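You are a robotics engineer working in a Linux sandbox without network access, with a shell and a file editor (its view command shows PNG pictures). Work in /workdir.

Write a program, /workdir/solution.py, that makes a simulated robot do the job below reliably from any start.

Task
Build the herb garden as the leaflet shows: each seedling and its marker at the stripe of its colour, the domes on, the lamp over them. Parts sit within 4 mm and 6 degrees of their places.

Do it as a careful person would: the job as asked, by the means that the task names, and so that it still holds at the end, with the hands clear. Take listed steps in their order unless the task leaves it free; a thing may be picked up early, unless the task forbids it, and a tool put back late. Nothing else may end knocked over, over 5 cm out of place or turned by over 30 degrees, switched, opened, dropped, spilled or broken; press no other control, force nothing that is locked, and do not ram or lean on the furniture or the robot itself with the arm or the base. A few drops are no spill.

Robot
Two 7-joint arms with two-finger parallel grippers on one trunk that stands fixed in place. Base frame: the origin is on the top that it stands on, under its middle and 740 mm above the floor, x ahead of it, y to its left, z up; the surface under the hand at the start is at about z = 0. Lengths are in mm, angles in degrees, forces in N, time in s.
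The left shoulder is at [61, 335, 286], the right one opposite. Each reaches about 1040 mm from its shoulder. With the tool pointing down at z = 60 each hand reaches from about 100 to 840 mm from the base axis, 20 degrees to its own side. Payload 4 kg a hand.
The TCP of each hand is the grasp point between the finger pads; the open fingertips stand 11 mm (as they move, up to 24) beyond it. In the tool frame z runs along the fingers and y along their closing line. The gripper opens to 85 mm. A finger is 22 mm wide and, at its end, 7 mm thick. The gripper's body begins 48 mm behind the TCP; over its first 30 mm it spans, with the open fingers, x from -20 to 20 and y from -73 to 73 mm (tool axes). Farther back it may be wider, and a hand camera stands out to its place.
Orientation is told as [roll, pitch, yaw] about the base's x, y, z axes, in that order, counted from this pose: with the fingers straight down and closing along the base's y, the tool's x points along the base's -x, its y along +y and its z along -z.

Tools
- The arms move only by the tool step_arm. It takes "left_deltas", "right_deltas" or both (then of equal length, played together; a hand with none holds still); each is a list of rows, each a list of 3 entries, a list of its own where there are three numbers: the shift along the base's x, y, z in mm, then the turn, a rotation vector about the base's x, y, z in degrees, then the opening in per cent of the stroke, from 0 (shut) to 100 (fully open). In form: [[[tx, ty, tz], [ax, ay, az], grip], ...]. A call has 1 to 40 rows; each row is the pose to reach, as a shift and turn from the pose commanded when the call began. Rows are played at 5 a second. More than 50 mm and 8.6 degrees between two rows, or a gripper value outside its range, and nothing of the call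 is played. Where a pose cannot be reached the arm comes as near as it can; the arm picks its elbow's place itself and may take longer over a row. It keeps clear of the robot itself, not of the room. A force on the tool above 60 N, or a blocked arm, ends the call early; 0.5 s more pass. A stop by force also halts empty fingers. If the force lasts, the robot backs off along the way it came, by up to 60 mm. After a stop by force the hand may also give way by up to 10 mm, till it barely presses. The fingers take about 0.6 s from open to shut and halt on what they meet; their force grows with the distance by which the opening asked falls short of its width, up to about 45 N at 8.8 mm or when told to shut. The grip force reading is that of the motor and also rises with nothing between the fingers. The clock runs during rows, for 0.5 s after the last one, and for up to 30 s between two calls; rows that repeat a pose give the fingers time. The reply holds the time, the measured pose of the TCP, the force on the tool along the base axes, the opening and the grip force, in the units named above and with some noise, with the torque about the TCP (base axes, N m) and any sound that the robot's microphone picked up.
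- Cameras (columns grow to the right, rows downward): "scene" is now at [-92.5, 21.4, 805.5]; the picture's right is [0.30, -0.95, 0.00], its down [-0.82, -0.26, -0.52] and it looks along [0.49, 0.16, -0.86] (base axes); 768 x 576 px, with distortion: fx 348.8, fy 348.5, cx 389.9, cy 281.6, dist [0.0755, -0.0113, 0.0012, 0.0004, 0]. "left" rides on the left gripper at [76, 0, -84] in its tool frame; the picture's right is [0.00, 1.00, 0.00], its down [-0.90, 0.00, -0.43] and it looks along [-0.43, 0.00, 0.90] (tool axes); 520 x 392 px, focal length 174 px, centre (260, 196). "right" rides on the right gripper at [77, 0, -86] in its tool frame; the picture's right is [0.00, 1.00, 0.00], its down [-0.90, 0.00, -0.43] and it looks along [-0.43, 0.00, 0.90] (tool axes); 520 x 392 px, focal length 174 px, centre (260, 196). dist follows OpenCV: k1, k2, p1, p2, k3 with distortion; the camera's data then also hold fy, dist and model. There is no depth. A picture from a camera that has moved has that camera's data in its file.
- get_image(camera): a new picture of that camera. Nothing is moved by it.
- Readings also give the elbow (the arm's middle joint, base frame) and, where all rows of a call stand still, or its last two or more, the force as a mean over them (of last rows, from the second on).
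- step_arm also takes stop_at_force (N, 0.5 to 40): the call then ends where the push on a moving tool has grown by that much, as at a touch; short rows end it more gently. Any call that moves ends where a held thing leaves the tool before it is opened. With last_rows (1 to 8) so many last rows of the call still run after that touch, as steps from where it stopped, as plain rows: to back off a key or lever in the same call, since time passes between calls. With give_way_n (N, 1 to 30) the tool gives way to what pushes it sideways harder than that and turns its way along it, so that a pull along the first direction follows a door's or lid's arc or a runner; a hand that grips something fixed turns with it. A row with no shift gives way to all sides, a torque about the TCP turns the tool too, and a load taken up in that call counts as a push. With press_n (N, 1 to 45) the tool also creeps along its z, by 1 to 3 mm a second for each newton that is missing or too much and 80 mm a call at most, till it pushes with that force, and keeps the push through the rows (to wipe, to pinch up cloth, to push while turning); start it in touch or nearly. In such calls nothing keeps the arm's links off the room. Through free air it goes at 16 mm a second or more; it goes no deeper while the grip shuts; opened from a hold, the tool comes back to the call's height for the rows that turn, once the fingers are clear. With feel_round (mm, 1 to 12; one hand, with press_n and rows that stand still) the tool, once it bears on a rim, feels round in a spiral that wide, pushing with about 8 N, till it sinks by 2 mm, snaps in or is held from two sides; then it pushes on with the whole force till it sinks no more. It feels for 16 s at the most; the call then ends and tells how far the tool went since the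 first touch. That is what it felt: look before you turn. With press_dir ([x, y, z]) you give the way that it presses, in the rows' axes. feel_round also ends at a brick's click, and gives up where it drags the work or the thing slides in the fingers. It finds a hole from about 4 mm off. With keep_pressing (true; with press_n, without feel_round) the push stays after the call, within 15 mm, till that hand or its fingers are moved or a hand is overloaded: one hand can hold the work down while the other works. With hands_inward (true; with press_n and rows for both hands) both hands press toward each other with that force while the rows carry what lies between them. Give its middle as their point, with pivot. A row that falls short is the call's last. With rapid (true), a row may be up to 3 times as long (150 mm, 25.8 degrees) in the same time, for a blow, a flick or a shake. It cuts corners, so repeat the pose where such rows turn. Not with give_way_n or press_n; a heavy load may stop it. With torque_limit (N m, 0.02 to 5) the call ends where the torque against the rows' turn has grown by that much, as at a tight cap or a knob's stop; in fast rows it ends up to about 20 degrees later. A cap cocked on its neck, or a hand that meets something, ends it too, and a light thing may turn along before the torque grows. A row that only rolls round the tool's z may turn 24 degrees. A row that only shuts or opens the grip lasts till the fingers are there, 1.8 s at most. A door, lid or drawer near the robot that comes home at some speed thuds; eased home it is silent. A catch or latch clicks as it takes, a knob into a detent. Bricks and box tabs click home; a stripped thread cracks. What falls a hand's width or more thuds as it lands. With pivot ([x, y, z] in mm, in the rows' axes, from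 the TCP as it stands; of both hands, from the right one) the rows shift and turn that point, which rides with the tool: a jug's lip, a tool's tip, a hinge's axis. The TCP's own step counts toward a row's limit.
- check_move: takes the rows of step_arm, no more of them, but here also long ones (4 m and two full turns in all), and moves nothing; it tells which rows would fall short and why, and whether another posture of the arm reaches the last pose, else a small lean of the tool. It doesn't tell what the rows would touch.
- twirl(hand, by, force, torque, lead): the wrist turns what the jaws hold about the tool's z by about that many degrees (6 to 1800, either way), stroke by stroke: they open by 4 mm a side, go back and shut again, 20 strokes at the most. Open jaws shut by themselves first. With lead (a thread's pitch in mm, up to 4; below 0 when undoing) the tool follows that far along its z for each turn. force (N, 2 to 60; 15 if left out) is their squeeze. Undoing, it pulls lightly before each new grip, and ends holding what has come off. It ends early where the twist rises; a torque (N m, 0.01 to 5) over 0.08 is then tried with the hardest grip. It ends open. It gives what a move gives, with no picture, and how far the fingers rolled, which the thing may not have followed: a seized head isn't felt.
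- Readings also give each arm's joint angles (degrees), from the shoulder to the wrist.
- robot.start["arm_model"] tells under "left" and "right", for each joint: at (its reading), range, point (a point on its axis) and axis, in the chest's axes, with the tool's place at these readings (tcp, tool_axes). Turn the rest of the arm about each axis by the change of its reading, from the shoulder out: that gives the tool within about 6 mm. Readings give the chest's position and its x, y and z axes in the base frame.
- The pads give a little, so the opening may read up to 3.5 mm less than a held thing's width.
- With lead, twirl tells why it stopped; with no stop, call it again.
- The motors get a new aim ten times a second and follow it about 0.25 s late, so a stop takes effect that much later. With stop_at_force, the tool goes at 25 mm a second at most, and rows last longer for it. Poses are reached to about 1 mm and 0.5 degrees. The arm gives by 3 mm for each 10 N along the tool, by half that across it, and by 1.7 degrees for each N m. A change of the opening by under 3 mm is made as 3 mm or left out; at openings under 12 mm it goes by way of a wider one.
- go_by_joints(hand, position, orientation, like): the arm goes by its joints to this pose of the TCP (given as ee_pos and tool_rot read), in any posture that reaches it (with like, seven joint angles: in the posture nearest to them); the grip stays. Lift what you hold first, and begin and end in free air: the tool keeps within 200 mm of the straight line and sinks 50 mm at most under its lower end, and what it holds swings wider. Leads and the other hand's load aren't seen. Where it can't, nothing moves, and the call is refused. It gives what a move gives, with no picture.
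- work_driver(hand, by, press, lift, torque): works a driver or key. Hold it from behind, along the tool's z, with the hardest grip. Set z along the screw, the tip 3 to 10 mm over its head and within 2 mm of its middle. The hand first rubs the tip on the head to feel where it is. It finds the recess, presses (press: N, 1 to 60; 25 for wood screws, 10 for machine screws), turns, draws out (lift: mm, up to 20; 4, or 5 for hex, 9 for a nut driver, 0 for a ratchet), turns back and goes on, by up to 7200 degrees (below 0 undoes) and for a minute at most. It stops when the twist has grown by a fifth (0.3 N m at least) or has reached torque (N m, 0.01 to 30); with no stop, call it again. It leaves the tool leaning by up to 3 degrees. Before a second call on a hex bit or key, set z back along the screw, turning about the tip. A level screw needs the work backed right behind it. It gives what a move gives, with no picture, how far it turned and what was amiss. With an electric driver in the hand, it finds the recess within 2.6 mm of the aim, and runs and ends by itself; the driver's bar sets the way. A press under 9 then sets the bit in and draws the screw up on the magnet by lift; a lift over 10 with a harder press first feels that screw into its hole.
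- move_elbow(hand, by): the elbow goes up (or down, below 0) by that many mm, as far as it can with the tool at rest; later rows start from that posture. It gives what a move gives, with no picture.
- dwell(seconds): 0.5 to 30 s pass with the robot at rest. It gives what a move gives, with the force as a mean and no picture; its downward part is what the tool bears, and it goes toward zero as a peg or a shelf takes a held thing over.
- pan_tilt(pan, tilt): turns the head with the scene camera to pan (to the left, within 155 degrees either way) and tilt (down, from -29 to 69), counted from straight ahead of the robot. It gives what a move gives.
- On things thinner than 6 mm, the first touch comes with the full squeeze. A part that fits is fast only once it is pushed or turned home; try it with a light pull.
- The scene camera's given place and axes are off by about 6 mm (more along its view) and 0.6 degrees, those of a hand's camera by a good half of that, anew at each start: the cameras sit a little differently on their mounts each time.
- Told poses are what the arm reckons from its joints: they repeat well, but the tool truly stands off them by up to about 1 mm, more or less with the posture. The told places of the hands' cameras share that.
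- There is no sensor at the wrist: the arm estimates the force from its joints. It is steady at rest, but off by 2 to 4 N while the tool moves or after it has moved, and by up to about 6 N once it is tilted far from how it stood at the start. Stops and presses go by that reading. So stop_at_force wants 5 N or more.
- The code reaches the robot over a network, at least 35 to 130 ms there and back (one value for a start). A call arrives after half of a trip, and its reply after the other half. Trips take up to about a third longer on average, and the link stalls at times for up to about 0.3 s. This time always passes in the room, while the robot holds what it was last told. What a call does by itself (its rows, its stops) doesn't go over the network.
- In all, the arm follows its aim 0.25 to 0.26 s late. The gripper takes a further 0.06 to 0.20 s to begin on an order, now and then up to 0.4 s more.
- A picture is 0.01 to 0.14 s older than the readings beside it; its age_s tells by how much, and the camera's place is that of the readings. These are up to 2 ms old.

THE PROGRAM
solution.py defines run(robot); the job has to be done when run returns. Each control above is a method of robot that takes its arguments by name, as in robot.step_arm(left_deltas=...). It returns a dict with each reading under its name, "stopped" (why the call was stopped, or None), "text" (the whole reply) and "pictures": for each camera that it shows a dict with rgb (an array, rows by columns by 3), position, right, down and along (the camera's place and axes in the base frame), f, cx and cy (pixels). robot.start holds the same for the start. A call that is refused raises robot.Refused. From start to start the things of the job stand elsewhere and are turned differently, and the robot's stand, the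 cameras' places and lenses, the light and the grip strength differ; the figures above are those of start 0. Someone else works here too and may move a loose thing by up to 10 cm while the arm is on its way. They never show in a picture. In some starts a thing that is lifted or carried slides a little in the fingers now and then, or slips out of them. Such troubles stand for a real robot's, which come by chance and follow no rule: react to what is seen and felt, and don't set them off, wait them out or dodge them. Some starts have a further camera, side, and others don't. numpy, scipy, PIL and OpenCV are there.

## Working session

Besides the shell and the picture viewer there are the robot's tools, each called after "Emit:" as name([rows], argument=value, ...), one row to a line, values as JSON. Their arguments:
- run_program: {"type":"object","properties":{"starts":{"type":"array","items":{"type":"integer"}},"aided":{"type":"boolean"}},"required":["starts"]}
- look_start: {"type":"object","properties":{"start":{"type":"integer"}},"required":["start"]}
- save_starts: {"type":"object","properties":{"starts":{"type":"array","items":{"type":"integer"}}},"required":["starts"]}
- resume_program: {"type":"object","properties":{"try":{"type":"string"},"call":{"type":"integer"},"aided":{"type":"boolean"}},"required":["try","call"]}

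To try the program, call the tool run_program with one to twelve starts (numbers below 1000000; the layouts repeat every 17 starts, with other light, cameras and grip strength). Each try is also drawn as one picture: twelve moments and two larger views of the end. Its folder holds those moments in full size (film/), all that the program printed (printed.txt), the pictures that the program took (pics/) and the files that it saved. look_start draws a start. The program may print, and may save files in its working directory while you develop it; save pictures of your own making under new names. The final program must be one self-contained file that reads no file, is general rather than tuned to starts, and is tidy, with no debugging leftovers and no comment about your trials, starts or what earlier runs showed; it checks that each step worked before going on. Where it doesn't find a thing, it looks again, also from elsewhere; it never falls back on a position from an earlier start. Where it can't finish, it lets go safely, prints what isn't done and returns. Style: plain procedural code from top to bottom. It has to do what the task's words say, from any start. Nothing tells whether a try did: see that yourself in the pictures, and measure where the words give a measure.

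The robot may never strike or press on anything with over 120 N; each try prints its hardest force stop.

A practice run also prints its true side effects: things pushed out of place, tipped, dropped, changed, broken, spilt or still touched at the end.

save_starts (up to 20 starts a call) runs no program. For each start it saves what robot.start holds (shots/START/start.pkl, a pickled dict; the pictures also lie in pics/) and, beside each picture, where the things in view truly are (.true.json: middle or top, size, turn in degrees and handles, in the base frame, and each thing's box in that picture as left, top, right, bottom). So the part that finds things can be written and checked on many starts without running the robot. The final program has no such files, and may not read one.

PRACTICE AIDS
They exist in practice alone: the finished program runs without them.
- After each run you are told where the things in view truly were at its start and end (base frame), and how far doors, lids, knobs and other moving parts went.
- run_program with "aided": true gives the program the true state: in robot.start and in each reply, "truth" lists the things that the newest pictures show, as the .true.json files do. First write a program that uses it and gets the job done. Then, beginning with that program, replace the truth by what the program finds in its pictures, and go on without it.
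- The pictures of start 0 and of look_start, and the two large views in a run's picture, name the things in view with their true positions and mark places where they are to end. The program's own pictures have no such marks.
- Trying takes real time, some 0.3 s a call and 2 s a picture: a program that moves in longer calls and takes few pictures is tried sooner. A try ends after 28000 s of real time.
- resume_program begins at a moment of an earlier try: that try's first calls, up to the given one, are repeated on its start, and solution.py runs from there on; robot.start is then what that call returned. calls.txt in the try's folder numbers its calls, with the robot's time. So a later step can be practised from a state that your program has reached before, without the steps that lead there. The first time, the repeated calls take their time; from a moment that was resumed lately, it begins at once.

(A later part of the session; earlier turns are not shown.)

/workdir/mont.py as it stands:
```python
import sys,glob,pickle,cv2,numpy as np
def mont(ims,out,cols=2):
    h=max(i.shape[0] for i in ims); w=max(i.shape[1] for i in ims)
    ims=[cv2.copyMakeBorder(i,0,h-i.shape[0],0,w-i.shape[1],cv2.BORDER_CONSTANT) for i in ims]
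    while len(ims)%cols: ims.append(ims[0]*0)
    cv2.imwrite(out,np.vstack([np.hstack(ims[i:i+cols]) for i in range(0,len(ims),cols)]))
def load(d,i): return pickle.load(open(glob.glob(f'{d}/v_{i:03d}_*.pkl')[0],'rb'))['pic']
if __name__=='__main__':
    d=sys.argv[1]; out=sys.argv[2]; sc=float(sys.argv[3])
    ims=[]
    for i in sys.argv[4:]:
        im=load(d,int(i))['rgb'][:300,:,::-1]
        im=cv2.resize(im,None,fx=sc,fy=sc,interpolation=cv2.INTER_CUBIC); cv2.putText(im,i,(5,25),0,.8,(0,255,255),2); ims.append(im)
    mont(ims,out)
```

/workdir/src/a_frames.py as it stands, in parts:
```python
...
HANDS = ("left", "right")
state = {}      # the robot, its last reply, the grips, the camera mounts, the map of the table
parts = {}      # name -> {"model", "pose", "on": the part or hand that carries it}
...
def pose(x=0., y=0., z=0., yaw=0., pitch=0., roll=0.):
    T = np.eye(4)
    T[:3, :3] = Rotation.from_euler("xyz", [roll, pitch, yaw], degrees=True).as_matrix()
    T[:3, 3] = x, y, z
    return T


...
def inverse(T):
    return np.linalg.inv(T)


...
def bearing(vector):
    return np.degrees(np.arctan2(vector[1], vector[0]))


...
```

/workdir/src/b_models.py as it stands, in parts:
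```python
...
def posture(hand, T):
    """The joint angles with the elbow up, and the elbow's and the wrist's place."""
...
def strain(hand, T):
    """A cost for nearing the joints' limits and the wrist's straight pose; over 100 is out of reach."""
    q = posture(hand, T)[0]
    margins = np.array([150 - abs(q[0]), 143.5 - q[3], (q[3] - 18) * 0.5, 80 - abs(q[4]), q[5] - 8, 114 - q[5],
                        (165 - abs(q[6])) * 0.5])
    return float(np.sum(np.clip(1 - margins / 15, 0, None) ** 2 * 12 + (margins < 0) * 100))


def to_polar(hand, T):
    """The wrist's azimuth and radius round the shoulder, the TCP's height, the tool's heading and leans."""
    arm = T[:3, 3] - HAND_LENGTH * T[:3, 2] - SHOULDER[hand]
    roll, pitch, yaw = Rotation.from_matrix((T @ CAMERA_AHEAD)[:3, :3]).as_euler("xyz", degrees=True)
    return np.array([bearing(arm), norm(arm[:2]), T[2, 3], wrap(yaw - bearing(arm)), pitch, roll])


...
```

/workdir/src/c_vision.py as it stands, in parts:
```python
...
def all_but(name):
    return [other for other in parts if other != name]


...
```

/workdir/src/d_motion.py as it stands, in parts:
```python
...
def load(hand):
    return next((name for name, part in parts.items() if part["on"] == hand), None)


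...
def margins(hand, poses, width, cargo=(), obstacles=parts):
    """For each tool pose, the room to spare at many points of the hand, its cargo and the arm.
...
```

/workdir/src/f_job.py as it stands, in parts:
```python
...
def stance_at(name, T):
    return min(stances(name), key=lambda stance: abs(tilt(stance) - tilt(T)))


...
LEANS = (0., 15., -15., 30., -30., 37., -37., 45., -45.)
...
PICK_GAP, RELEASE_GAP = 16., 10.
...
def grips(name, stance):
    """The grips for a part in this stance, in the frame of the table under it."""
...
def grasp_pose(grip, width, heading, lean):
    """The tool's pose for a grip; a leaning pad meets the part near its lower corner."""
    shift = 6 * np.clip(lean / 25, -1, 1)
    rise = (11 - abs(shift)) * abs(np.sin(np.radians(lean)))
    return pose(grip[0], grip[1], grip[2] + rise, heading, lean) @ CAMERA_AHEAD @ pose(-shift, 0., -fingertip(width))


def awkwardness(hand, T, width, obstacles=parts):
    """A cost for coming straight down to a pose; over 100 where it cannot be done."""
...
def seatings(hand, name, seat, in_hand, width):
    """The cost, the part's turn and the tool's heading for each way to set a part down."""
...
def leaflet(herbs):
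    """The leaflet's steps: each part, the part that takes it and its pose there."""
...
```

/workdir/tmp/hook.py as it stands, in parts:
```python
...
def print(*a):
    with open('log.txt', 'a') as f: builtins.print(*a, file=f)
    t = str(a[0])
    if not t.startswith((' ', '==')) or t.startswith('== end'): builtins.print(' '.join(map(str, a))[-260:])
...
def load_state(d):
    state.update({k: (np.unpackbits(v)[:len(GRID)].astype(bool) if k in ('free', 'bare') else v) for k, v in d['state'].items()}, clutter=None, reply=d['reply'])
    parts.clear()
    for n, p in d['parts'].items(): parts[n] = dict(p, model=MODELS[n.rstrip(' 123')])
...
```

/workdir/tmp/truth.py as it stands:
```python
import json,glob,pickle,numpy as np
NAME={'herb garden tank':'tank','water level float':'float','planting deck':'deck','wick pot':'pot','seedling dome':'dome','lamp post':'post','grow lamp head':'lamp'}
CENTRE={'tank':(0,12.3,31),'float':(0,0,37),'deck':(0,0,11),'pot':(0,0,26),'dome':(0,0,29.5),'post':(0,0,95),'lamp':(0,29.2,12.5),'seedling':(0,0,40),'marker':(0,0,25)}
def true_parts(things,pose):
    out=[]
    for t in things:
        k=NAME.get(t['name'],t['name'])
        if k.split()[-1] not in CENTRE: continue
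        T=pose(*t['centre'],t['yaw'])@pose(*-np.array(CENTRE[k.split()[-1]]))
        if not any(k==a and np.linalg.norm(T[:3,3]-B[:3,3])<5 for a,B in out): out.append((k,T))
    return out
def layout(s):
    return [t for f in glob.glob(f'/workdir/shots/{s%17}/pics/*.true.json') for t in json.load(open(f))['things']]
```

```bash
cd /workdir && awk '/^== basil marker/{p=1} p' runs/022_start62/log.txt | grep -vE "rec |picture" | cut -c1-170 | head -60; cat tmp/t15.py; cat tmp/dev.py; cat tmp/show.py
```

```text
== basil marker call 233 t 515 wall 1005
    grasp basil marker c22 left [-10, 341, 62, -79, 45, 0] at [13, 0, 54] 3.0s
  #234 step r t522 n21 [350.0, -330.2, 340.3] [0.1, 0.1, -119.8] F[0.6, -0.8, 0.2] w48.4 f0.1 q[24, -4, 23, 104, 1, 80, 59] 
  #235 step l t526 n19 [391.9, 486.7, 124.8] [-0.4, -45.3, 91.0] F[-2.2, 0.7, -1.2] w20.3 f0.0 q[8, 34, -3, 126, 63, 54, 24] 
  #237 step l t527 n1 [393.3, 488.6, 125.2] [-0.7, -45.2, 91.9] F[-4.0, 0.4, -1.5] w20.3 f0.1 q[8, 33, -3, 126, 62, 54, 24] 
  #238 step l t530 n12 [392.9, 489.0, 66.0] [-0.7, -45.2, 91.9] F[-2.8, -0.2, -0.2] w20.3 f0.1 q[10, 43, -1, 127, 70, 48, 12] 
  #240 step l t531 n2 [392.6, 488.9, 62.1] [-0.5, -45.7, 91.8] F[-1.2, 0.9, 0.0] w20.3 f0.0 q[10, 44, 0, 127, 70, 48, 12] 
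  #241 step l t533 n2 [392.6, 488.8, 62.2] [-0.5, -45.7, 91.8] F[-1.5, 1.1, 0.6] w4.0 f28.0 q[10, 44, 0, 127, 70, 48, 12] 
  #242 step l t534 n6 [392.8, 489.0, 122.4] [-0.5, -45.6, 91.8] F[-2.9, 1.2, -2.4] w4.0 f27.9 q[8, 34, -3, 126, 63, 54, 24] 
  #243 step l t544 n39 [177.2, 323.2, 177.5] [-0.1, -45.0, -95.4] F[-0.4, -0.8, -1.1] w4.0 f27.9 q[-30, 20, 34, 140, -25, 71, 1] 
    held basil marker [0.85, 0.89, 0.82] d[0.6, -0.3, 0.5, 0.3, -0.4, -0.0]
basil marker: its place cannot be reached with this hold
  #245 step l t546 n6 [177.2, 323.9, 237.1] [0.1, -45.1, -95.5] F[0.5, -0.6, -2.1] w4.0 f28.3 q[-26, 8, 35, 135, -20, 82, -11] 
  #246 step l t554 n39 [393.5, 489.7, 158.0] [0.0, -44.8, 91.1] F[-2.4, 0.5, -0.2] w4.0 f28.0 q[6, 28, -5, 124, 59, 57, 32] 
    held basil marker [0.81, 0.81, 0.81] d[0.6, -0.1, -0.4, 0.1, 0.4, -0.0]
  #248 step l t555 n1 [392.7, 488.7, 146.6] [0.2, -45.3, 91.1] F[-3.2, -0.7, 0.6] w4.0 f27.5 q[6, 30, -5, 125, 60, 57, 29] 
  #249 step l t558 n12 [392.9, 489.3, 90.9] [0.3, -45.8, 91.0] F[-3.7, 0.6, 1.4] w4.0 f27.4 q[8, 39, -2, 126, 67, 52, 18] 
    held basil marker [0.99, 1.0, 1.0] d[0.7, -0.3, -0.6, 0.1, 0.5, -0.1]
  #251 step l t560 n2 [393.2, 489.6, 86.4] [0.3, -45.7, 90.9] F[-2.8, 2.6, -0.7] w4.0 f27.9 q[8, 40, -2, 126, 67, 51, 17] 
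  #252 step l t563 n14 [393.2, 489.2, 62.2] [0.2, -45.7, 91.0] F[-1.9, 0.3, -0.5] w4.0 f28.1 q[9, 44, -1, 126, 70, 49, 12] stopped in row 13 (left hand): the force on the
   depth 0 [ 0.1 -0.6  0.4  0.   0.   0.2] True
  #253 step l t564 n2 [393.2, 489.3, 62.1] [0.2, -45.7, 91.0] F[-2.0, 0.5, -1.2] w14.0 f0.2 q[9, 44, -1, 126, 70, 49, 12] 
  #254 step l t566 n6 [392.9, 489.4, 117.3] [0.1, -45.6, 90.9] F[-1.6, 1.3, -3.1] w14.0 f0.1 q[8, 35, -3, 126, 64, 54, 23] 
    grasp basil marker c24 left [-10, 342, 62, -79, 45, 0] at [13, 0, 54] 2.0s
  #255 step l t569 n3 [392.9, 489.9, 124.8] [0.0, -45.1, 91.0] F[-1.1, 0.8, -3.3] w20.0 f0.0 q[7, 34, -4, 126, 63, 54, 25] 
  #257 step l t570 n1 [392.9, 489.7, 124.5] [-0.7, -45.2, 91.5] F[-2.1, -0.8, -3.5] w20.0 f0.0 q[7, 34, -4, 126, 63, 54, 24] 
  #258 step l t573 n12 [392.9, 490.0, 65.7] [-0.8, -44.8, 92.1] F[-2.1, -0.4, 0.2] w20.0 f0.1 q[9, 43, -1, 127, 70, 48, 12] 
  #260 step l t574 n2 [393.2, 489.9, 62.2] [-0.6, -45.3, 92.4] F[-1.9, -2.1, -0.4] w20.0 f0.1 q[9, 44, -1, 126, 70, 49, 12] 
  #261 step l t576 n2 [393.0, 490.0, 62.1] [-0.6, -45.3, 92.4] F[-1.8, -2.2, -0.3] w4.0 f28.1 q[9, 44, -1, 126, 70, 49, 12] 
  #262 step l t577 n6 [393.2, 489.8, 122.4] [-0.5, -45.2, 92.4] F[-1.6, -0.6, -3.4] w4.0 f28.0 q[7, 34, -4, 126, 62, 54, 24] 
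  #263 step l t586 n40 [176.4, 323.3, 177.6] [0.2, -44.9, -95.3] F[-0.3, -1.6, 0.6] w4.0 f28.2 q[-31, 19, 34, 140, -24, 70, 0] 
    held basil marker [0.77, 0.97, 0.97] d[0.7, -0.1, 0.9, 0.0, -0.3, -0.0]
basil marker: its place cannot be reached with this hold
  #265 step l t589 n6 [176.3, 322.8, 238.0] [0.0, -44.9, -95.3] F[0.4, -1.7, -2.8] w4.0 f27.8 q[-27, 8, 34, 135, -20, 82, -12] 
  #266 step l t598 n39 [392.7, 490.3, 158.2] [0.0, -44.7, 90.7] F[-2.0, 0.3, -1.9] w4.0 f28.3 q[6, 28, -5, 125, 59, 57, 32] 
    held basil marker [0.64, 0.85, 0.82] d[4.3, -0.3, -0.5, 0.2, -0.1, 0.0] SLID
  #268 step l t598 n1 [393.0, 492.5, 149.1] [0.1, -45.1, 91.1] F[-2.0, 0.8, -1.3] w4.0 f27.7 q[6, 30, -5, 125, 60, 56, 30] 
  #269 step l t601 n12 [392.5, 492.6, 93.1] [0.0, -45.1, 91.1] F[-2.8, 0.6, 1.5] w4.0 f27.5 q[8, 38, -3, 127, 67, 51, 19] 
    held basil marker [0.97, 0.97, 0.97] d[0.0, -0.1, -0.1, 0.2, 0.1, -0.1]
  #271 step l t603 n2 [393.9, 493.5, 89.5] [0.7, -45.0, 90.7] F[-2.7, -0.4, -0.8] w4.0 f28.0 q[7, 39, -3, 126, 67, 51, 19] 
  #272 step l t604 n14 [394.0, 493.1, 88.1] [0.7, -45.0, 90.7] F[-1.0, -0.2, 1.3] w4.0 f27.9 q[7, 39, -2, 126, 67, 51, 19] stopped in row 3 (left hand): the force on the 
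   depth 0 [ 0.4  0.1 23.8  0.1  0.2 -0. ] True
  #273 step l t605 n2 [393.4, 493.4, 95.2] [0.7, -45.0, 90.6] F[-1.5, -0.4, -3.1] w4.0 f28.0 q[7, 38, -3, 126, 66, 51, 20] 
    held basil marker [0.96, 0.97, 0.96] d[0.1, -0.1, -0.2, 0.2, 0.1, -0.1]
  #275 step l t606 n3 [392.7, 493.5, 88.8] [0.5, -44.5, 90.9] F[-1.9, 0.4, -0.8] w4.0 f28.2 q[7, 39, -3, 126, 67, 50, 19] 
  #276 step l t609 n14 [393.4, 493.3, 66.1] [0.3, -44.7, 91.0] F[-1.2, -0.6, -1.0] w4.0 f27.5 q[8, 43, -2, 127, 70, 48, 14] stopped in row 12 (left hand): the force on th
   depth 0 [ 0.3 -0.3  2.  -0.2 -0.1 -0. ] True
  #277 step l t610 n2 [393.3, 493.3, 66.1] [0.3, -44.7, 91.0] F[-1.4, -0.3, -1.7] w14.0 f0.1 q[8, 43, -2, 127, 70, 48, 14] 
  #278 step l t612 n6 [392.9, 493.7, 121.0] [0.3, -44.6, 91.1] F[-2.7, 1.4, -3.7] w14.0 f0.0 q[6, 34, -4, 126, 63, 53, 25] 
    grasp basil marker c27 left [-10, 342, 62, -79, 45, 0] at [13, 0, 54] 2.0s
  #279 step l t615 n3 [392.9, 489.1, 125.1] [-0.1, -45.3, 90.9] F[-2.7, 1.4, -2.2] w20.0 f0.0 q[7, 34, -4, 126, 63, 54, 24] 
  #281 step l t616 n1 [392.8, 492.3, 124.7] [-0.1, -45.0, 91.7] F[-3.1, 0.8, -1.4] w20.0 f0.0 q[6, 34, -4, 126, 63, 54, 25] 
  #282 step l t619 n12 [393.4, 492.1, 66.3] [-0.2, -45.0, 91.7] F[-3.0, 0.9, 0.2] w20.0 f0.2 q[8, 43, -1, 127, 70, 49, 13] 
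  #284 step l t621 n2 [393.1, 492.7, 62.1] [-0.3, -45.0, 92.3] F[-3.1, 0.8, -1.8] w20.0 f0.0 q[8, 44, -1, 126, 70, 48, 13] 
  #285 step l t622 n2 [393.1, 492.7, 62.1] [-0.8, -45.1, 92.7] F[-3.0, 0.4, -0.4] w4.0 f27.8 q[8, 44, -1, 126, 70, 48, 12] 
  #286 step l t624 n6 [392.9, 492.4, 122.6] [-0.7, -45.0, 92.7] F[-2.2, 0.6, -2.6] w4.0 f28.6 q[7, 34, -3, 126, 63, 54, 24] 
  #287 step l t627 n39 [404.9, 539.7, 283.1] [-0.8, -44.9, 128.5] F[0.9, -0.8, -0.9] w0.0 f25.6 q[-4, 29, 2, 90, 36, 89, 47] stopped in row 13 (left hand): the held thing
basil marker: it has slipped out of the fingers
  #288 step l t630 n10 [408.6, 528.4, 222.1] [0.0, 0.2, 119.8] F[0.1, -0.1, 0.9] w85.1 f0.2 q[-33, 18, -4, 102, 1, 60, 89] 
basil marker: no hand can take it to its place
exec(open('/workdir/tmp/dev.py').read())
run,n,name=sys.argv[1],int(sys.argv[2]),sys.argv[3]
v=load_view(run,n); state['tried']=[]
_r=recognise
spot(v,name)
T=parts[name]['pose']; print(T[:3,3].round(1),tilt(T),bearing(T[:,2]))
herbs=pickle.load(open(run+'/s_float.pkl','rb'))['herbs']
host,seat=[(h,s) for n_,h,s in leaflet(herbs) if n_==name][0]
goal=parts[host]['pose']@seat
st=stance_at(name,T)
for hand in HANDS:
  for lean in LEANS:
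    for grip,width,headings in grips(name,st):
      for heading in headings:
        g=inverse(st)@grasp_pose(grip,width,heading,lean)
        P=T@g
        m=margins(hand,[P],width+PICK_GAP)[0]
        e=[(round(c),round(strain(hand,goal@pose(yaw=t)@g)),round(margins(hand,[goal@pose(yaw=t)@g],width+RELEASE_GAP).min())) for c,t,_ in seatings(hand,name,goal,inverse(g),width)]
        if abs(lean)>=30 or lean==0: print(hand,lean,heading,'pick',round(awkwardness(hand,P,width+PICK_GAP)),'strain',round(strain(hand,P)),'m',m.min().round(1),m.argmin(),'place',e,'lean there',to_polar(hand,goal@g)[4].round())
import sys,glob,pickle,time; sys.path[:0]=['/workdir','/workdir/tmp']
exec(''.join(open(f).read() for f in sorted(glob.glob('/workdir/src/*.py'))))
exec(open('/workdir/tmp/hook.py').read()); RESUME=None; del print
from truth import *
from mont import mont
def overlay(view,sc=1.7,names=None):
    im=cv2.resize(view['image'][:,:,::-1].astype(np.uint8),None,fx=sc,fy=sc,interpolation=cv2.INTER_CUBIC)
    for n in (parts if names is None else names):
        p=parts[n]; P,_=visible_edges(view,p['model'],p['pose'],all_but(n))
        for u in project(view,apply(p['pose'],P)): cv2.circle(im,(int((u[0]+.5)*sc),int((u[1]+.5)*sc)),0 if sc<2.5 else 1,(0,255,0),-1)
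    return im
def load_view(run,n):
    d=pickle.load(open(f'{run}/v_{n:04d}.pkl','rb')); load_state(d); LOG['truth']=d['truth']
    return make_view(d['hand'],d['pic'],width_of(d['hand']))
exec(open('/workdir/tmp/dev.py').read())
# show.py run scale x0 y0 x1 y1 n n n ...  (n with suffix r = raw)
run=sys.argv[1]; sc=float(sys.argv[2]); x0,y0,x1,y1=[int(int(a)*sc) for a in sys.argv[3:7]]
ims=[]
for a in sys.argv[7:]:
    v=load_view(run,int(a.rstrip('r'))); im=overlay(v,sc,[] if a.endswith('r') else None)[y0:y1,x0:x1].copy()
    cv2.putText(im,a,(5,20),0,.7,(0,255,255),2); ims.append(im)
mont(ims,'tmp/a.png',max(1,min(len(ims),1700//(x1-x0))))
```

```bash
cd /workdir && cat tmp/dry.py; ls runs/022_start62 | grep -v "^v_" | tr '\n' ' '; du -sh runs; df -h . | tail -1
```

```text
# dry run of the planner with perfect motion and no pictures
exec(open('/workdir/tmp/dev.py').read())
import builtins
print=builtins.print
class Mock:
    class Refused(Exception): pass
    def __init__(s): s.t=0; s.rows=0
    def reply(s,**k):
        r=dict(state['reply']); r['stopped']=None; r['t']=s.t
        for h in HANDS:
            T=k.get(h,state['tool'][h]); r[h+'_ee_pos']=T[:3,3].tolist()
            r[h+'_tool_rot']=Rotation.from_matrix((T@TOLD_DOWN)[:3,:3]).as_euler('xyz',degrees=True).tolist()
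            r[h+'_elbow']=posture(h,T)[1].tolist()
            w=state['grip'][h]*STROKE/100
            r[h+'_grip_width']=max(w,s.w.get(h,0)) if w<s.w.get(h,0) else w
        return r
    w={}
    def step_arm(s,**k):
        h='left' if 'left_deltas' in k else 'right'; s.t+=.2*len(k[h+'_deltas'])+.7
        return s.reply(**{h:state['aim'][h]})
    def go_by_joints(s,hand,position,orientation,like):
        return s.reply(**{hand:pose(*position,*orientation[::-1])@TOLD_DOWN})
def dry_setup(f):
    d=pickle.load(open(f,'rb')); load_state(d); state['robot']=Mock(); Mock.w={}; state['tried']=[]
    bare = ndimage.binary_opening(state["bare"].reshape(GRID_SHAPE)[:, :, 0], iterations=2)
    labels, count = ndimage.label(ndimage.binary_dilation(bare, iterations=3))
    state["table"] = table_sides(GRID_CORNER[:2] + CELL * np.argwhere(bare & (labels == 1 + np.argmax(np.bincount(labels.ravel())[1:]))))
    return d
def snapshot(hand): return dict(hand=hand)
def spot(view,name): return True
def review(*a): pass
def measure_load(v): return True
def sits(*a): return True
def holds(h): return True
def lower_home(hand,host,seat,depth,attempt): slide(hand,over_seat(hand,host,seat,0.)); return True
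def in_plain_view(*a): return True
def pick_up(name,hand,grasp,width,f=pick_up):
    Mock.w[hand]=width; f(name,hand,grasp,width)
def dry(run,only=None):
    d=dry_setup(run+'/s_float.pkl')
    if 'rest' not in state:
        state['rest']={h:from_polar(h,[0,330,340,0,0,0]) for h in HANDS}
    for h in HANDS: choose_rest(h)
    print(run,'rest',[to_polar(h,state['rest'][h])[0].round() for h in HANDS])
    for n,h,t in leaflet(d['herbs']):
        if not _install(n,h,t): print('FAILED',n); break
    print('  sim',round(state['robot'].t))
if __name__=='__main__' and len(sys.argv)>1 and sys.argv[0].endswith('dry.py'):
    for r in sys.argv[1:]: dry(r)
calls.txt film film.png log.txt pics printed.txt s_basil_marker.pkl s_basil_seedling.pkl s_chives_seedling.pkl s_deck.pkl s_float.pkl s_pot_1.pkl s_pot_2.pkl s_pot_3.pkl s_thyme_seedling.pkl solution.py 3.5G	runs
/dev/vda        252G  5.1G   77G   7% /
```

```bash
cd /workdir && cp -r src src_bak3 && cat > tmp/t17.py <<'E'
exec(open('/workdir/tmp/dev.py').read())
f,name=sys.argv[1],sys.argv[2]
d=pickle.load(open(f,'rb')); load_state(d); state['tried']=[]
print({n:(p['pose'][:3,3].round().tolist(),round(bearing(p['pose'][:,0]))) for n,p in parts.items() if n in('tank','rack','lamp',name)}, [to_polar(h,state['rest'][h]).round() for h in HANDS])
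T=parts[name]['pose']
host,seat=[(h,s) for n_,h,s in leaflet(d['herbs']) if n_==name][0]
goal=parts[host]['pose']@seat
st=stance_at(name,T)
for hand in HANDS:
  for lean in sorted(LEANS):
    for grip,width,headings in grips(name,st):
      for heading in headings:
        g=inverse(st)@grasp_pose(grip,width,heading,lean)
        P=T@g
        e=[(round(c),round(strain(hand,goal@pose(yaw=t)@g)),round(margins(hand,[goal@pose(yaw=t)@g],width+RELEASE_GAP,(),all_but(name)).min()),int(margins(hand,[goal@pose(yaw=t)@g],width+RELEASE_GAP,(),all_but(name))[0][::-1].argmin()),posture(hand,goal@pose(yaw=t)@g)[0].round().astype(int).tolist()) for c,t,_ in seatings(hand,name,goal,inverse(g),width)]
        print(hand,lean,heading,'pick',round(awkwardness(hand,P,width+PICK_GAP)),'place' ,e if heading==0 else '')
E
python3 tmp/t17.py runs/022_start62/s_basil_marker.pkl "basil marker" | cut -c1-200
```

```text
{'tank': ([211.0, 227.0, 0.0], -95), 'lamp': ([436.0, 205.0, -0.0], -84), 'rack': ([391.0, 552.0, -0.0], -89), 'basil marker': ([392.0, 500.0, 8.0], -89)} [array([ 50., 290., 340., -60.,   0.,   0.]),
left -45.0 0 pick 214 place [(139, 138, 3, 761, [-57, 37, 0, 143, -28, 45, 180]), (134, 133, 1, 324, [69, 37, 0, 140, 25, 48, -178])]
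left -45.0 180 pick 116 place 
left -37.0 0 pick 173 place [(245, 245, 3, 761, [-53, 29, 0, 148, -30, 39, 178]), (239, 238, 3, 809, [65, 30, 0, 145, 27, 41, -176])]
left -37.0 180 pick 8 place 
left -30.0 0 pick 116 place [(250, 250, 3, 761, [-47, 23, 0, 152, -33, 34, 175]), (243, 243, 3, 809, [61, 24, 0, 149, 29, 36, -173])]
left -30.0 180 pick 2 place 
left -15.0 0 pick 0 place [(153, 153, 3, 761, [-27, 11, 0, 158, -34, 23, 156]), (148, 148, 3, 809, [43, 12, 0, 157, 30, 24, -157])]
left -15.0 180 pick 0 place 
left 0.0 0 pick 0 place [(159, 159, 3, 725, [10, 6, 0, 160, 0, 14, 86]), (159, 159, 3, 773, [10, 6, 0, 160, 0, 14, -94])]
left 0.0 180 pick 0 place 
left 15.0 0 pick 0 place [(142, 142, 3, 725, [43, 12, 0, 157, 30, 24, 23]), (147, 147, 3, 773, [-27, 11, 0, 158, -34, 23, -24])]
left 15.0 180 pick 147 place 
left 30.0 0 pick 0 place [(124, 123, 3, 725, [61, 24, 0, 149, 29, 36, 7]), (129, 129, 3, 773, [-47, 23, 0, 152, -33, 34, -5])]
left 30.0 180 pick 168 place 
left 37.0 0 pick 0 place [(116, 115, 3, 725, [65, 30, 0, 145, 27, 41, 4]), (120, 120, 3, 773, [-53, 29, 0, 148, -30, 39, -2])]
left 37.0 180 pick 169 place 
left 45.0 0 pick 1 place [(146, 8, -2, 173, [69, 37, 0, 140, 25, 48, 2]), (12, 12, 3, 773, [-57, 37, 0, 143, -28, 45, 0])]
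left 45.0 180 pick 169 place 
right -45.0 0 pick 324 place [(461, 426, -61, 5, [81, 88, 0, 0, 4, 136, -175]), (743, 740, -7, 0, [77, 43, 0, 112, -164, 20, 171])]
right -45.0 180 pick 5 place 
right -37.0 0 pick 303 place [(436, 405, -63, 5, [81, 86, 0, 0, 3, 130, -175]), (409, 406, -13, 0, [78, 42, 0, 104, -125, 5, 130])]
right -37.0 180 pick 17 place 
right -30.0 0 pick 287 place [(417, 388, -42, 5, [81, 85, 0, 0, 2, 125, -175]), (240, 7, -17, 0, [78, 42, 0, 97, -17, 12, 22])]
right -30.0 180 pick 137 place 
right -15.0 0 pick 160 place [(383, 263, -25, 6, [80, 82, 0, 0, 1, 113, -175]), (239, 0, -18, 0, [79, 48, 0, 77, -2, 40, 7])]
right -15.0 180 pick 139 place 
right 0.0 0 pick 147 place [(127, 121, -22, 2, [80, 58, 0, 53, 0, 69, -175]), (251, 0, -22, 2, [80, 58, 0, 53, 0, 69, 5])]
right 0.0 180 pick 141 place 
right 15.0 0 pick 144 place [(124, 119, -17, 2, [79, 48, 0, 77, -2, 40, -173]), (261, 141, -25, 6, [80, 82, 0, 0, 1, 113, 5])]
right 15.0 180 pick 154 place 
right 30.0 0 pick 141 place [(116, 14, -5, 2, [78, 42, 0, 97, -17, 12, -158]), (296, 267, -42, 5, [81, 85, 0, 0, 2, 125, 5])]
right 30.0 180 pick 281 place 
right 37.0 0 pick 18 place [(409, 406, 2, 1, [78, 42, 0, 104, -125, 5, -50]), (315, 283, -63, 5, [81, 86, 0, 0, 3, 130, 5])]
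right 37.0 180 pick 298 place 
right 45.0 0 pick 5 place [(626, 623, -2, 173, [77, 43, 0, 112, -164, 20, -9]), (341, 305, -61, 5, [81, 88, 0, 0, 4, 136, 5])]
right 45.0 180 pick 320 place 
```

View /workdir/runs/022_start62/film.png

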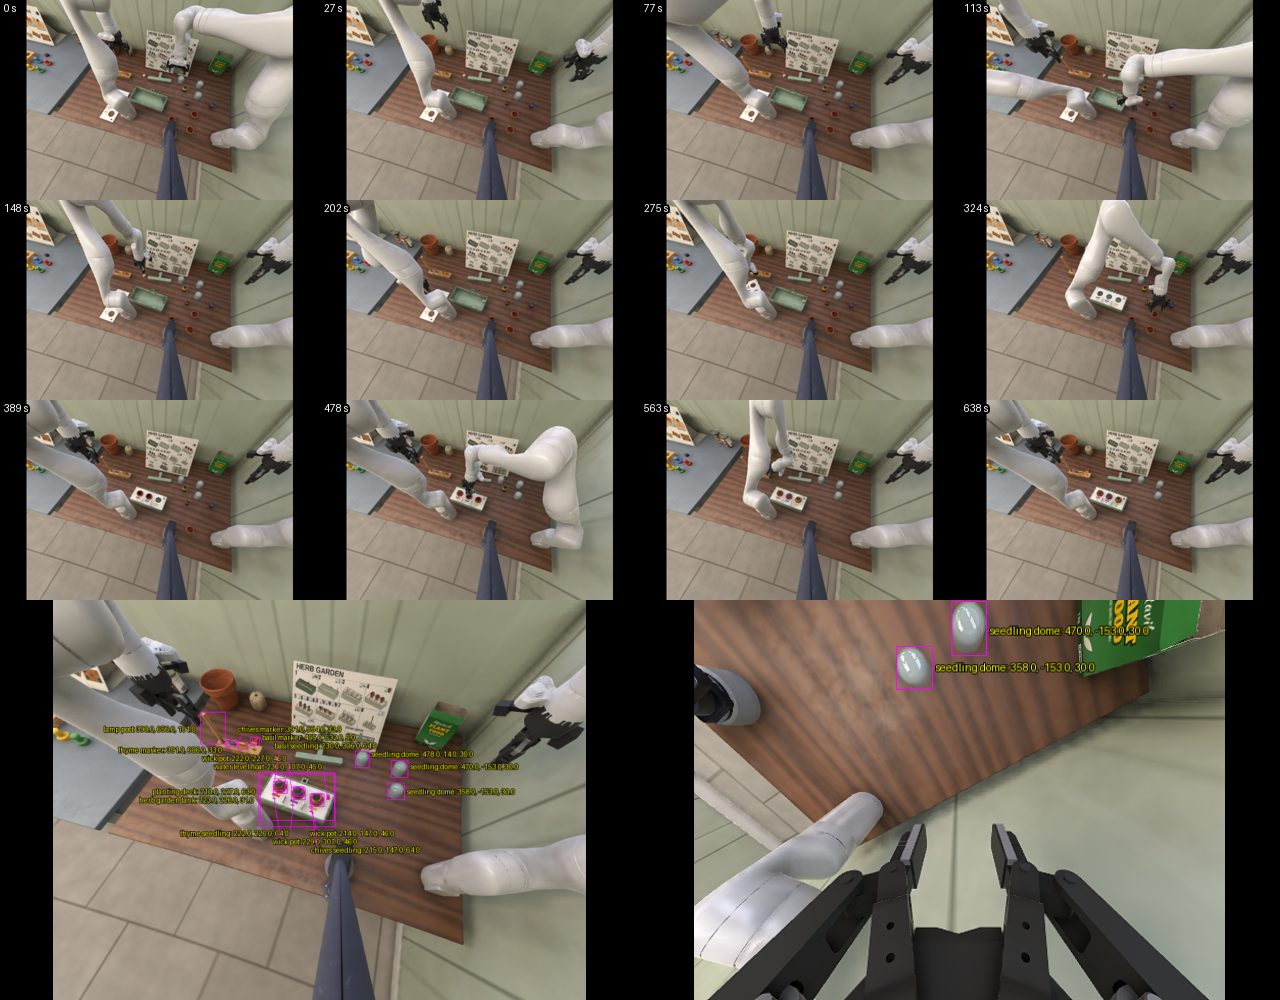

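```bash
cd /workdir && awk '/^== dome 2/{p=1} p' runs/022_start65/log.txt | grep -vE "rec |picture" | cut -c1-150 | sed -n 2,12p; echo; awk '/^== dome 1/{p=1} p' runs/022_start65/log.txt | grep -vE "rec |picture" | cut -c1-150 | sed -n 6,10p; echo; for s in 50 51 58 62 66; do grep -B2 "slipped" runs/022_start$s/log.txt | cut -c1-100; done; grep -A40 "seedling: it has slipped" runs/022_start58/log.txt | grep -E "grasp|depth|held" | cut -c1-150
```

```text
    grasp dome 2 c0 right [-7, 400, 41, 58, 0, 0] at [0, 0, 42] 0.8s
  #276 step r t524 n12 [457.0, -376.4, 125.4] [-0.4, 0.0, -128.9] F[-0.8, 1.5, 0.1] w72.4 f0.1 q[-7, 26, 1, 110, -1, 44, 59] 
  #278 step r t526 n1 [457.2, -376.5, 125.0] [-0.4, 0.1, -128.8] F[-0.7, 1.3, -0.1] w72.4 f0.2 q[-7, 26, 1, 110, -1, 44, 59] 
  #279 step r t530 n17 [457.5, -376.1, 44.6] [-0.1, -0.3, -128.8] F[-0.9, 1.4, -1.0] w72.4 f0.0 q[-5, 36, 2, 115, -2, 30, 59] 
  #281 step r t531 n2 [456.5, -376.9, 41.4] [-0.1, -0.3, -128.8] F[-0.2, 2.0, -1.0] w72.4 f0.0 q[-6, 36, 2, 115, -2, 29, 60] 
  #282 step r t532 n2 [456.8, -376.8, 41.7] [0.3, -0.1, -129.2] F[-1.3, 2.0, 0.8] w51.6 f19.3 q[-5, 36, 2, 115, -2, 29, 59] 
  #283 step r t533 n6 [456.5, -376.8, 46.7] [0.3, -0.1, -129.2] F[-1.0, 1.9, -2.0] w51.6 f19.4 q[-5, 35, 2, 115, -2, 30, 59] stopped in row 2 (right h
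  #284 step r t534 n5 [456.0, -376.9, 101.6] [0.3, -0.2, -129.2] F[-0.9, 0.7, -0.7] w51.6 f18.4 q[-5, 28, 2, 113, -1, 39, 59] 
  #285 step r t538 n14 [290.1, -131.6, 180.1] [-0.1, -0.2, -89.2] F[-1.3, 1.7, -1.1] w51.6 f18.5 q[25, 11, -18, 122, 5, 48, 45] 
    held dome 2 [1.0, 1.0, 1.0] d[0.6, 0.1, 0.8, 0.0, 0.0, -0.0]
  #287 step r t539 n1 [291.1, -131.4, 170.9] [-0.2, -0.2, -89.3] F[-1.1, 1.6, -1.2] w51.6 f18.3 q[25, 12, -18, 123, 5, 46, 45] 

  #258 step r t497 n20 [424.2, -275.0, 45.3] [0.0, 0.0, -112.2] F[-1.7, 1.7, 0.6] w73.2 f0.2 q[7, 33, -2, 121, 3, 26, 56] 
  #260 step r t498 n2 [424.6, -274.7, 41.4] [0.1, 0.1, -112.3] F[-0.9, 1.3, 0.7] w73.2 f0.1 q[7, 34, -2, 121, 3, 25, 56] 
  #261 step r t500 n2 [424.5, -274.7, 41.3] [0.1, 0.1, -112.3] F[-1.0, 1.1, 0.8] w54.8 f5.4 q[7, 34, -2, 121, 3, 25, 56] 
  #262 step r t501 n6 [424.3, -274.7, 101.4] [0.1, 0.1, -112.3] F[-0.7, 1.7, -0.9] w54.8 f5.4 q[6, 26, -4, 118, 3, 36, 57] 
  #263 step r t504 n11 [289.9, -51.3, 171.8] [0.1, -0.2, -74.4] F[0.1, -0.1, -0.6] w54.8 f5.5 q[36, 18, -19, 113, 8, 50, 47] 

  #229 step r t434 n6 [449.4, 169.0, 123.1] [-0.3, -30.0, 91.5] F[-0.3, 0.3, 1.7] w3.8 f23.0 q[53, 4
  #230 step r t436 n29 [267.7, 116.9, 179.4] [-0.6, -30.1, 138.8] F[0.3, 0.8, 0.2] w0.0 f22.1 q[55, 
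thyme marker: it has slipped out of the fingers
  #283 step l t555 n6 [464.7, -123.0, 100.8] [-0.2, 0.1, 93.3] F[1.1, 0.7, -0.1] w55.2 f4.4 q[44, 51
  #284 step l t557 n18 [462.0, 22.3, 171.2] [-0.2, 0.5, 102.5] F[0.3, 0.0, 1.4] w52.9 f0.1 q[32, 34,
dome 1: it has slipped out of the fingers
  #73 step l t193 n6 [258.7, 565.5, 94.4] [-0.2, -14.9, 149.9] F[0.0, 1.0, -0.5] w6.0 f42.3 q[-31, 2
  #74 step l t195 n14 [279.2, 536.6, 141.3] [-0.2, -15.0, 150.3] F[-3.1, -0.2, -0.2] w0.0 f34.2 q[-2
deck: it has slipped out of the fingers
--
  #188 step r t393 n6 [313.4, -240.9, 134.1] [0.2, -14.8, 150.8] F[0.7, 0.6, 1.4] w34.5 f2.3 q[50, 2
  #189 step r t394 n18 [313.7, -241.0, 142.9] [0.1, -14.7, 150.8] F[0.8, -0.9, 0.7] w0.0 f34.8 q[51,
thyme seedling: it has slipped out of the fingers
  #286 step l t624 n6 [392.9, 492.4, 122.6] [-0.7, -45.0, 92.7] F[-2.2, 0.6, -2.6] w4.0 f28.6 q[7, 3
  #287 step l t627 n39 [404.9, 539.7, 283.1] [-0.8, -44.9, 128.5] F[0.9, -0.8, -0.9] w0.0 f25.6 q[-4
basil marker: it has slipped out of the fingers
  #227 step l t467 n2 [425.9, 426.2, 63.0] [-0.7, -30.3, 75.8] F[-1.5, -0.9, 1.1] w3.9 f22.0 q[-1, 3
  #228 step l t469 n6 [425.9, 426.0, 123.1] [-0.8, -30.2, 75.8] F[-0.3, -1.0, -0.2] w0.0 f20.8 q[-5,
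thyme marker: it has slipped out of the fingers
    grasp thyme seedling c6 right [15, 348, 74, -15, 15, 0] at [2, -1, 74] 2.8s
    held thyme seedling [0.94, 0.94, 0.94] d[-0.2, 0.3, -0.1, -0.1, -0.4, 0.0]
    held thyme seedling [0.92, 0.92, 0.92] d[0.1, 0.3, -0.1, 0.0, 0.0, 0.0]
```

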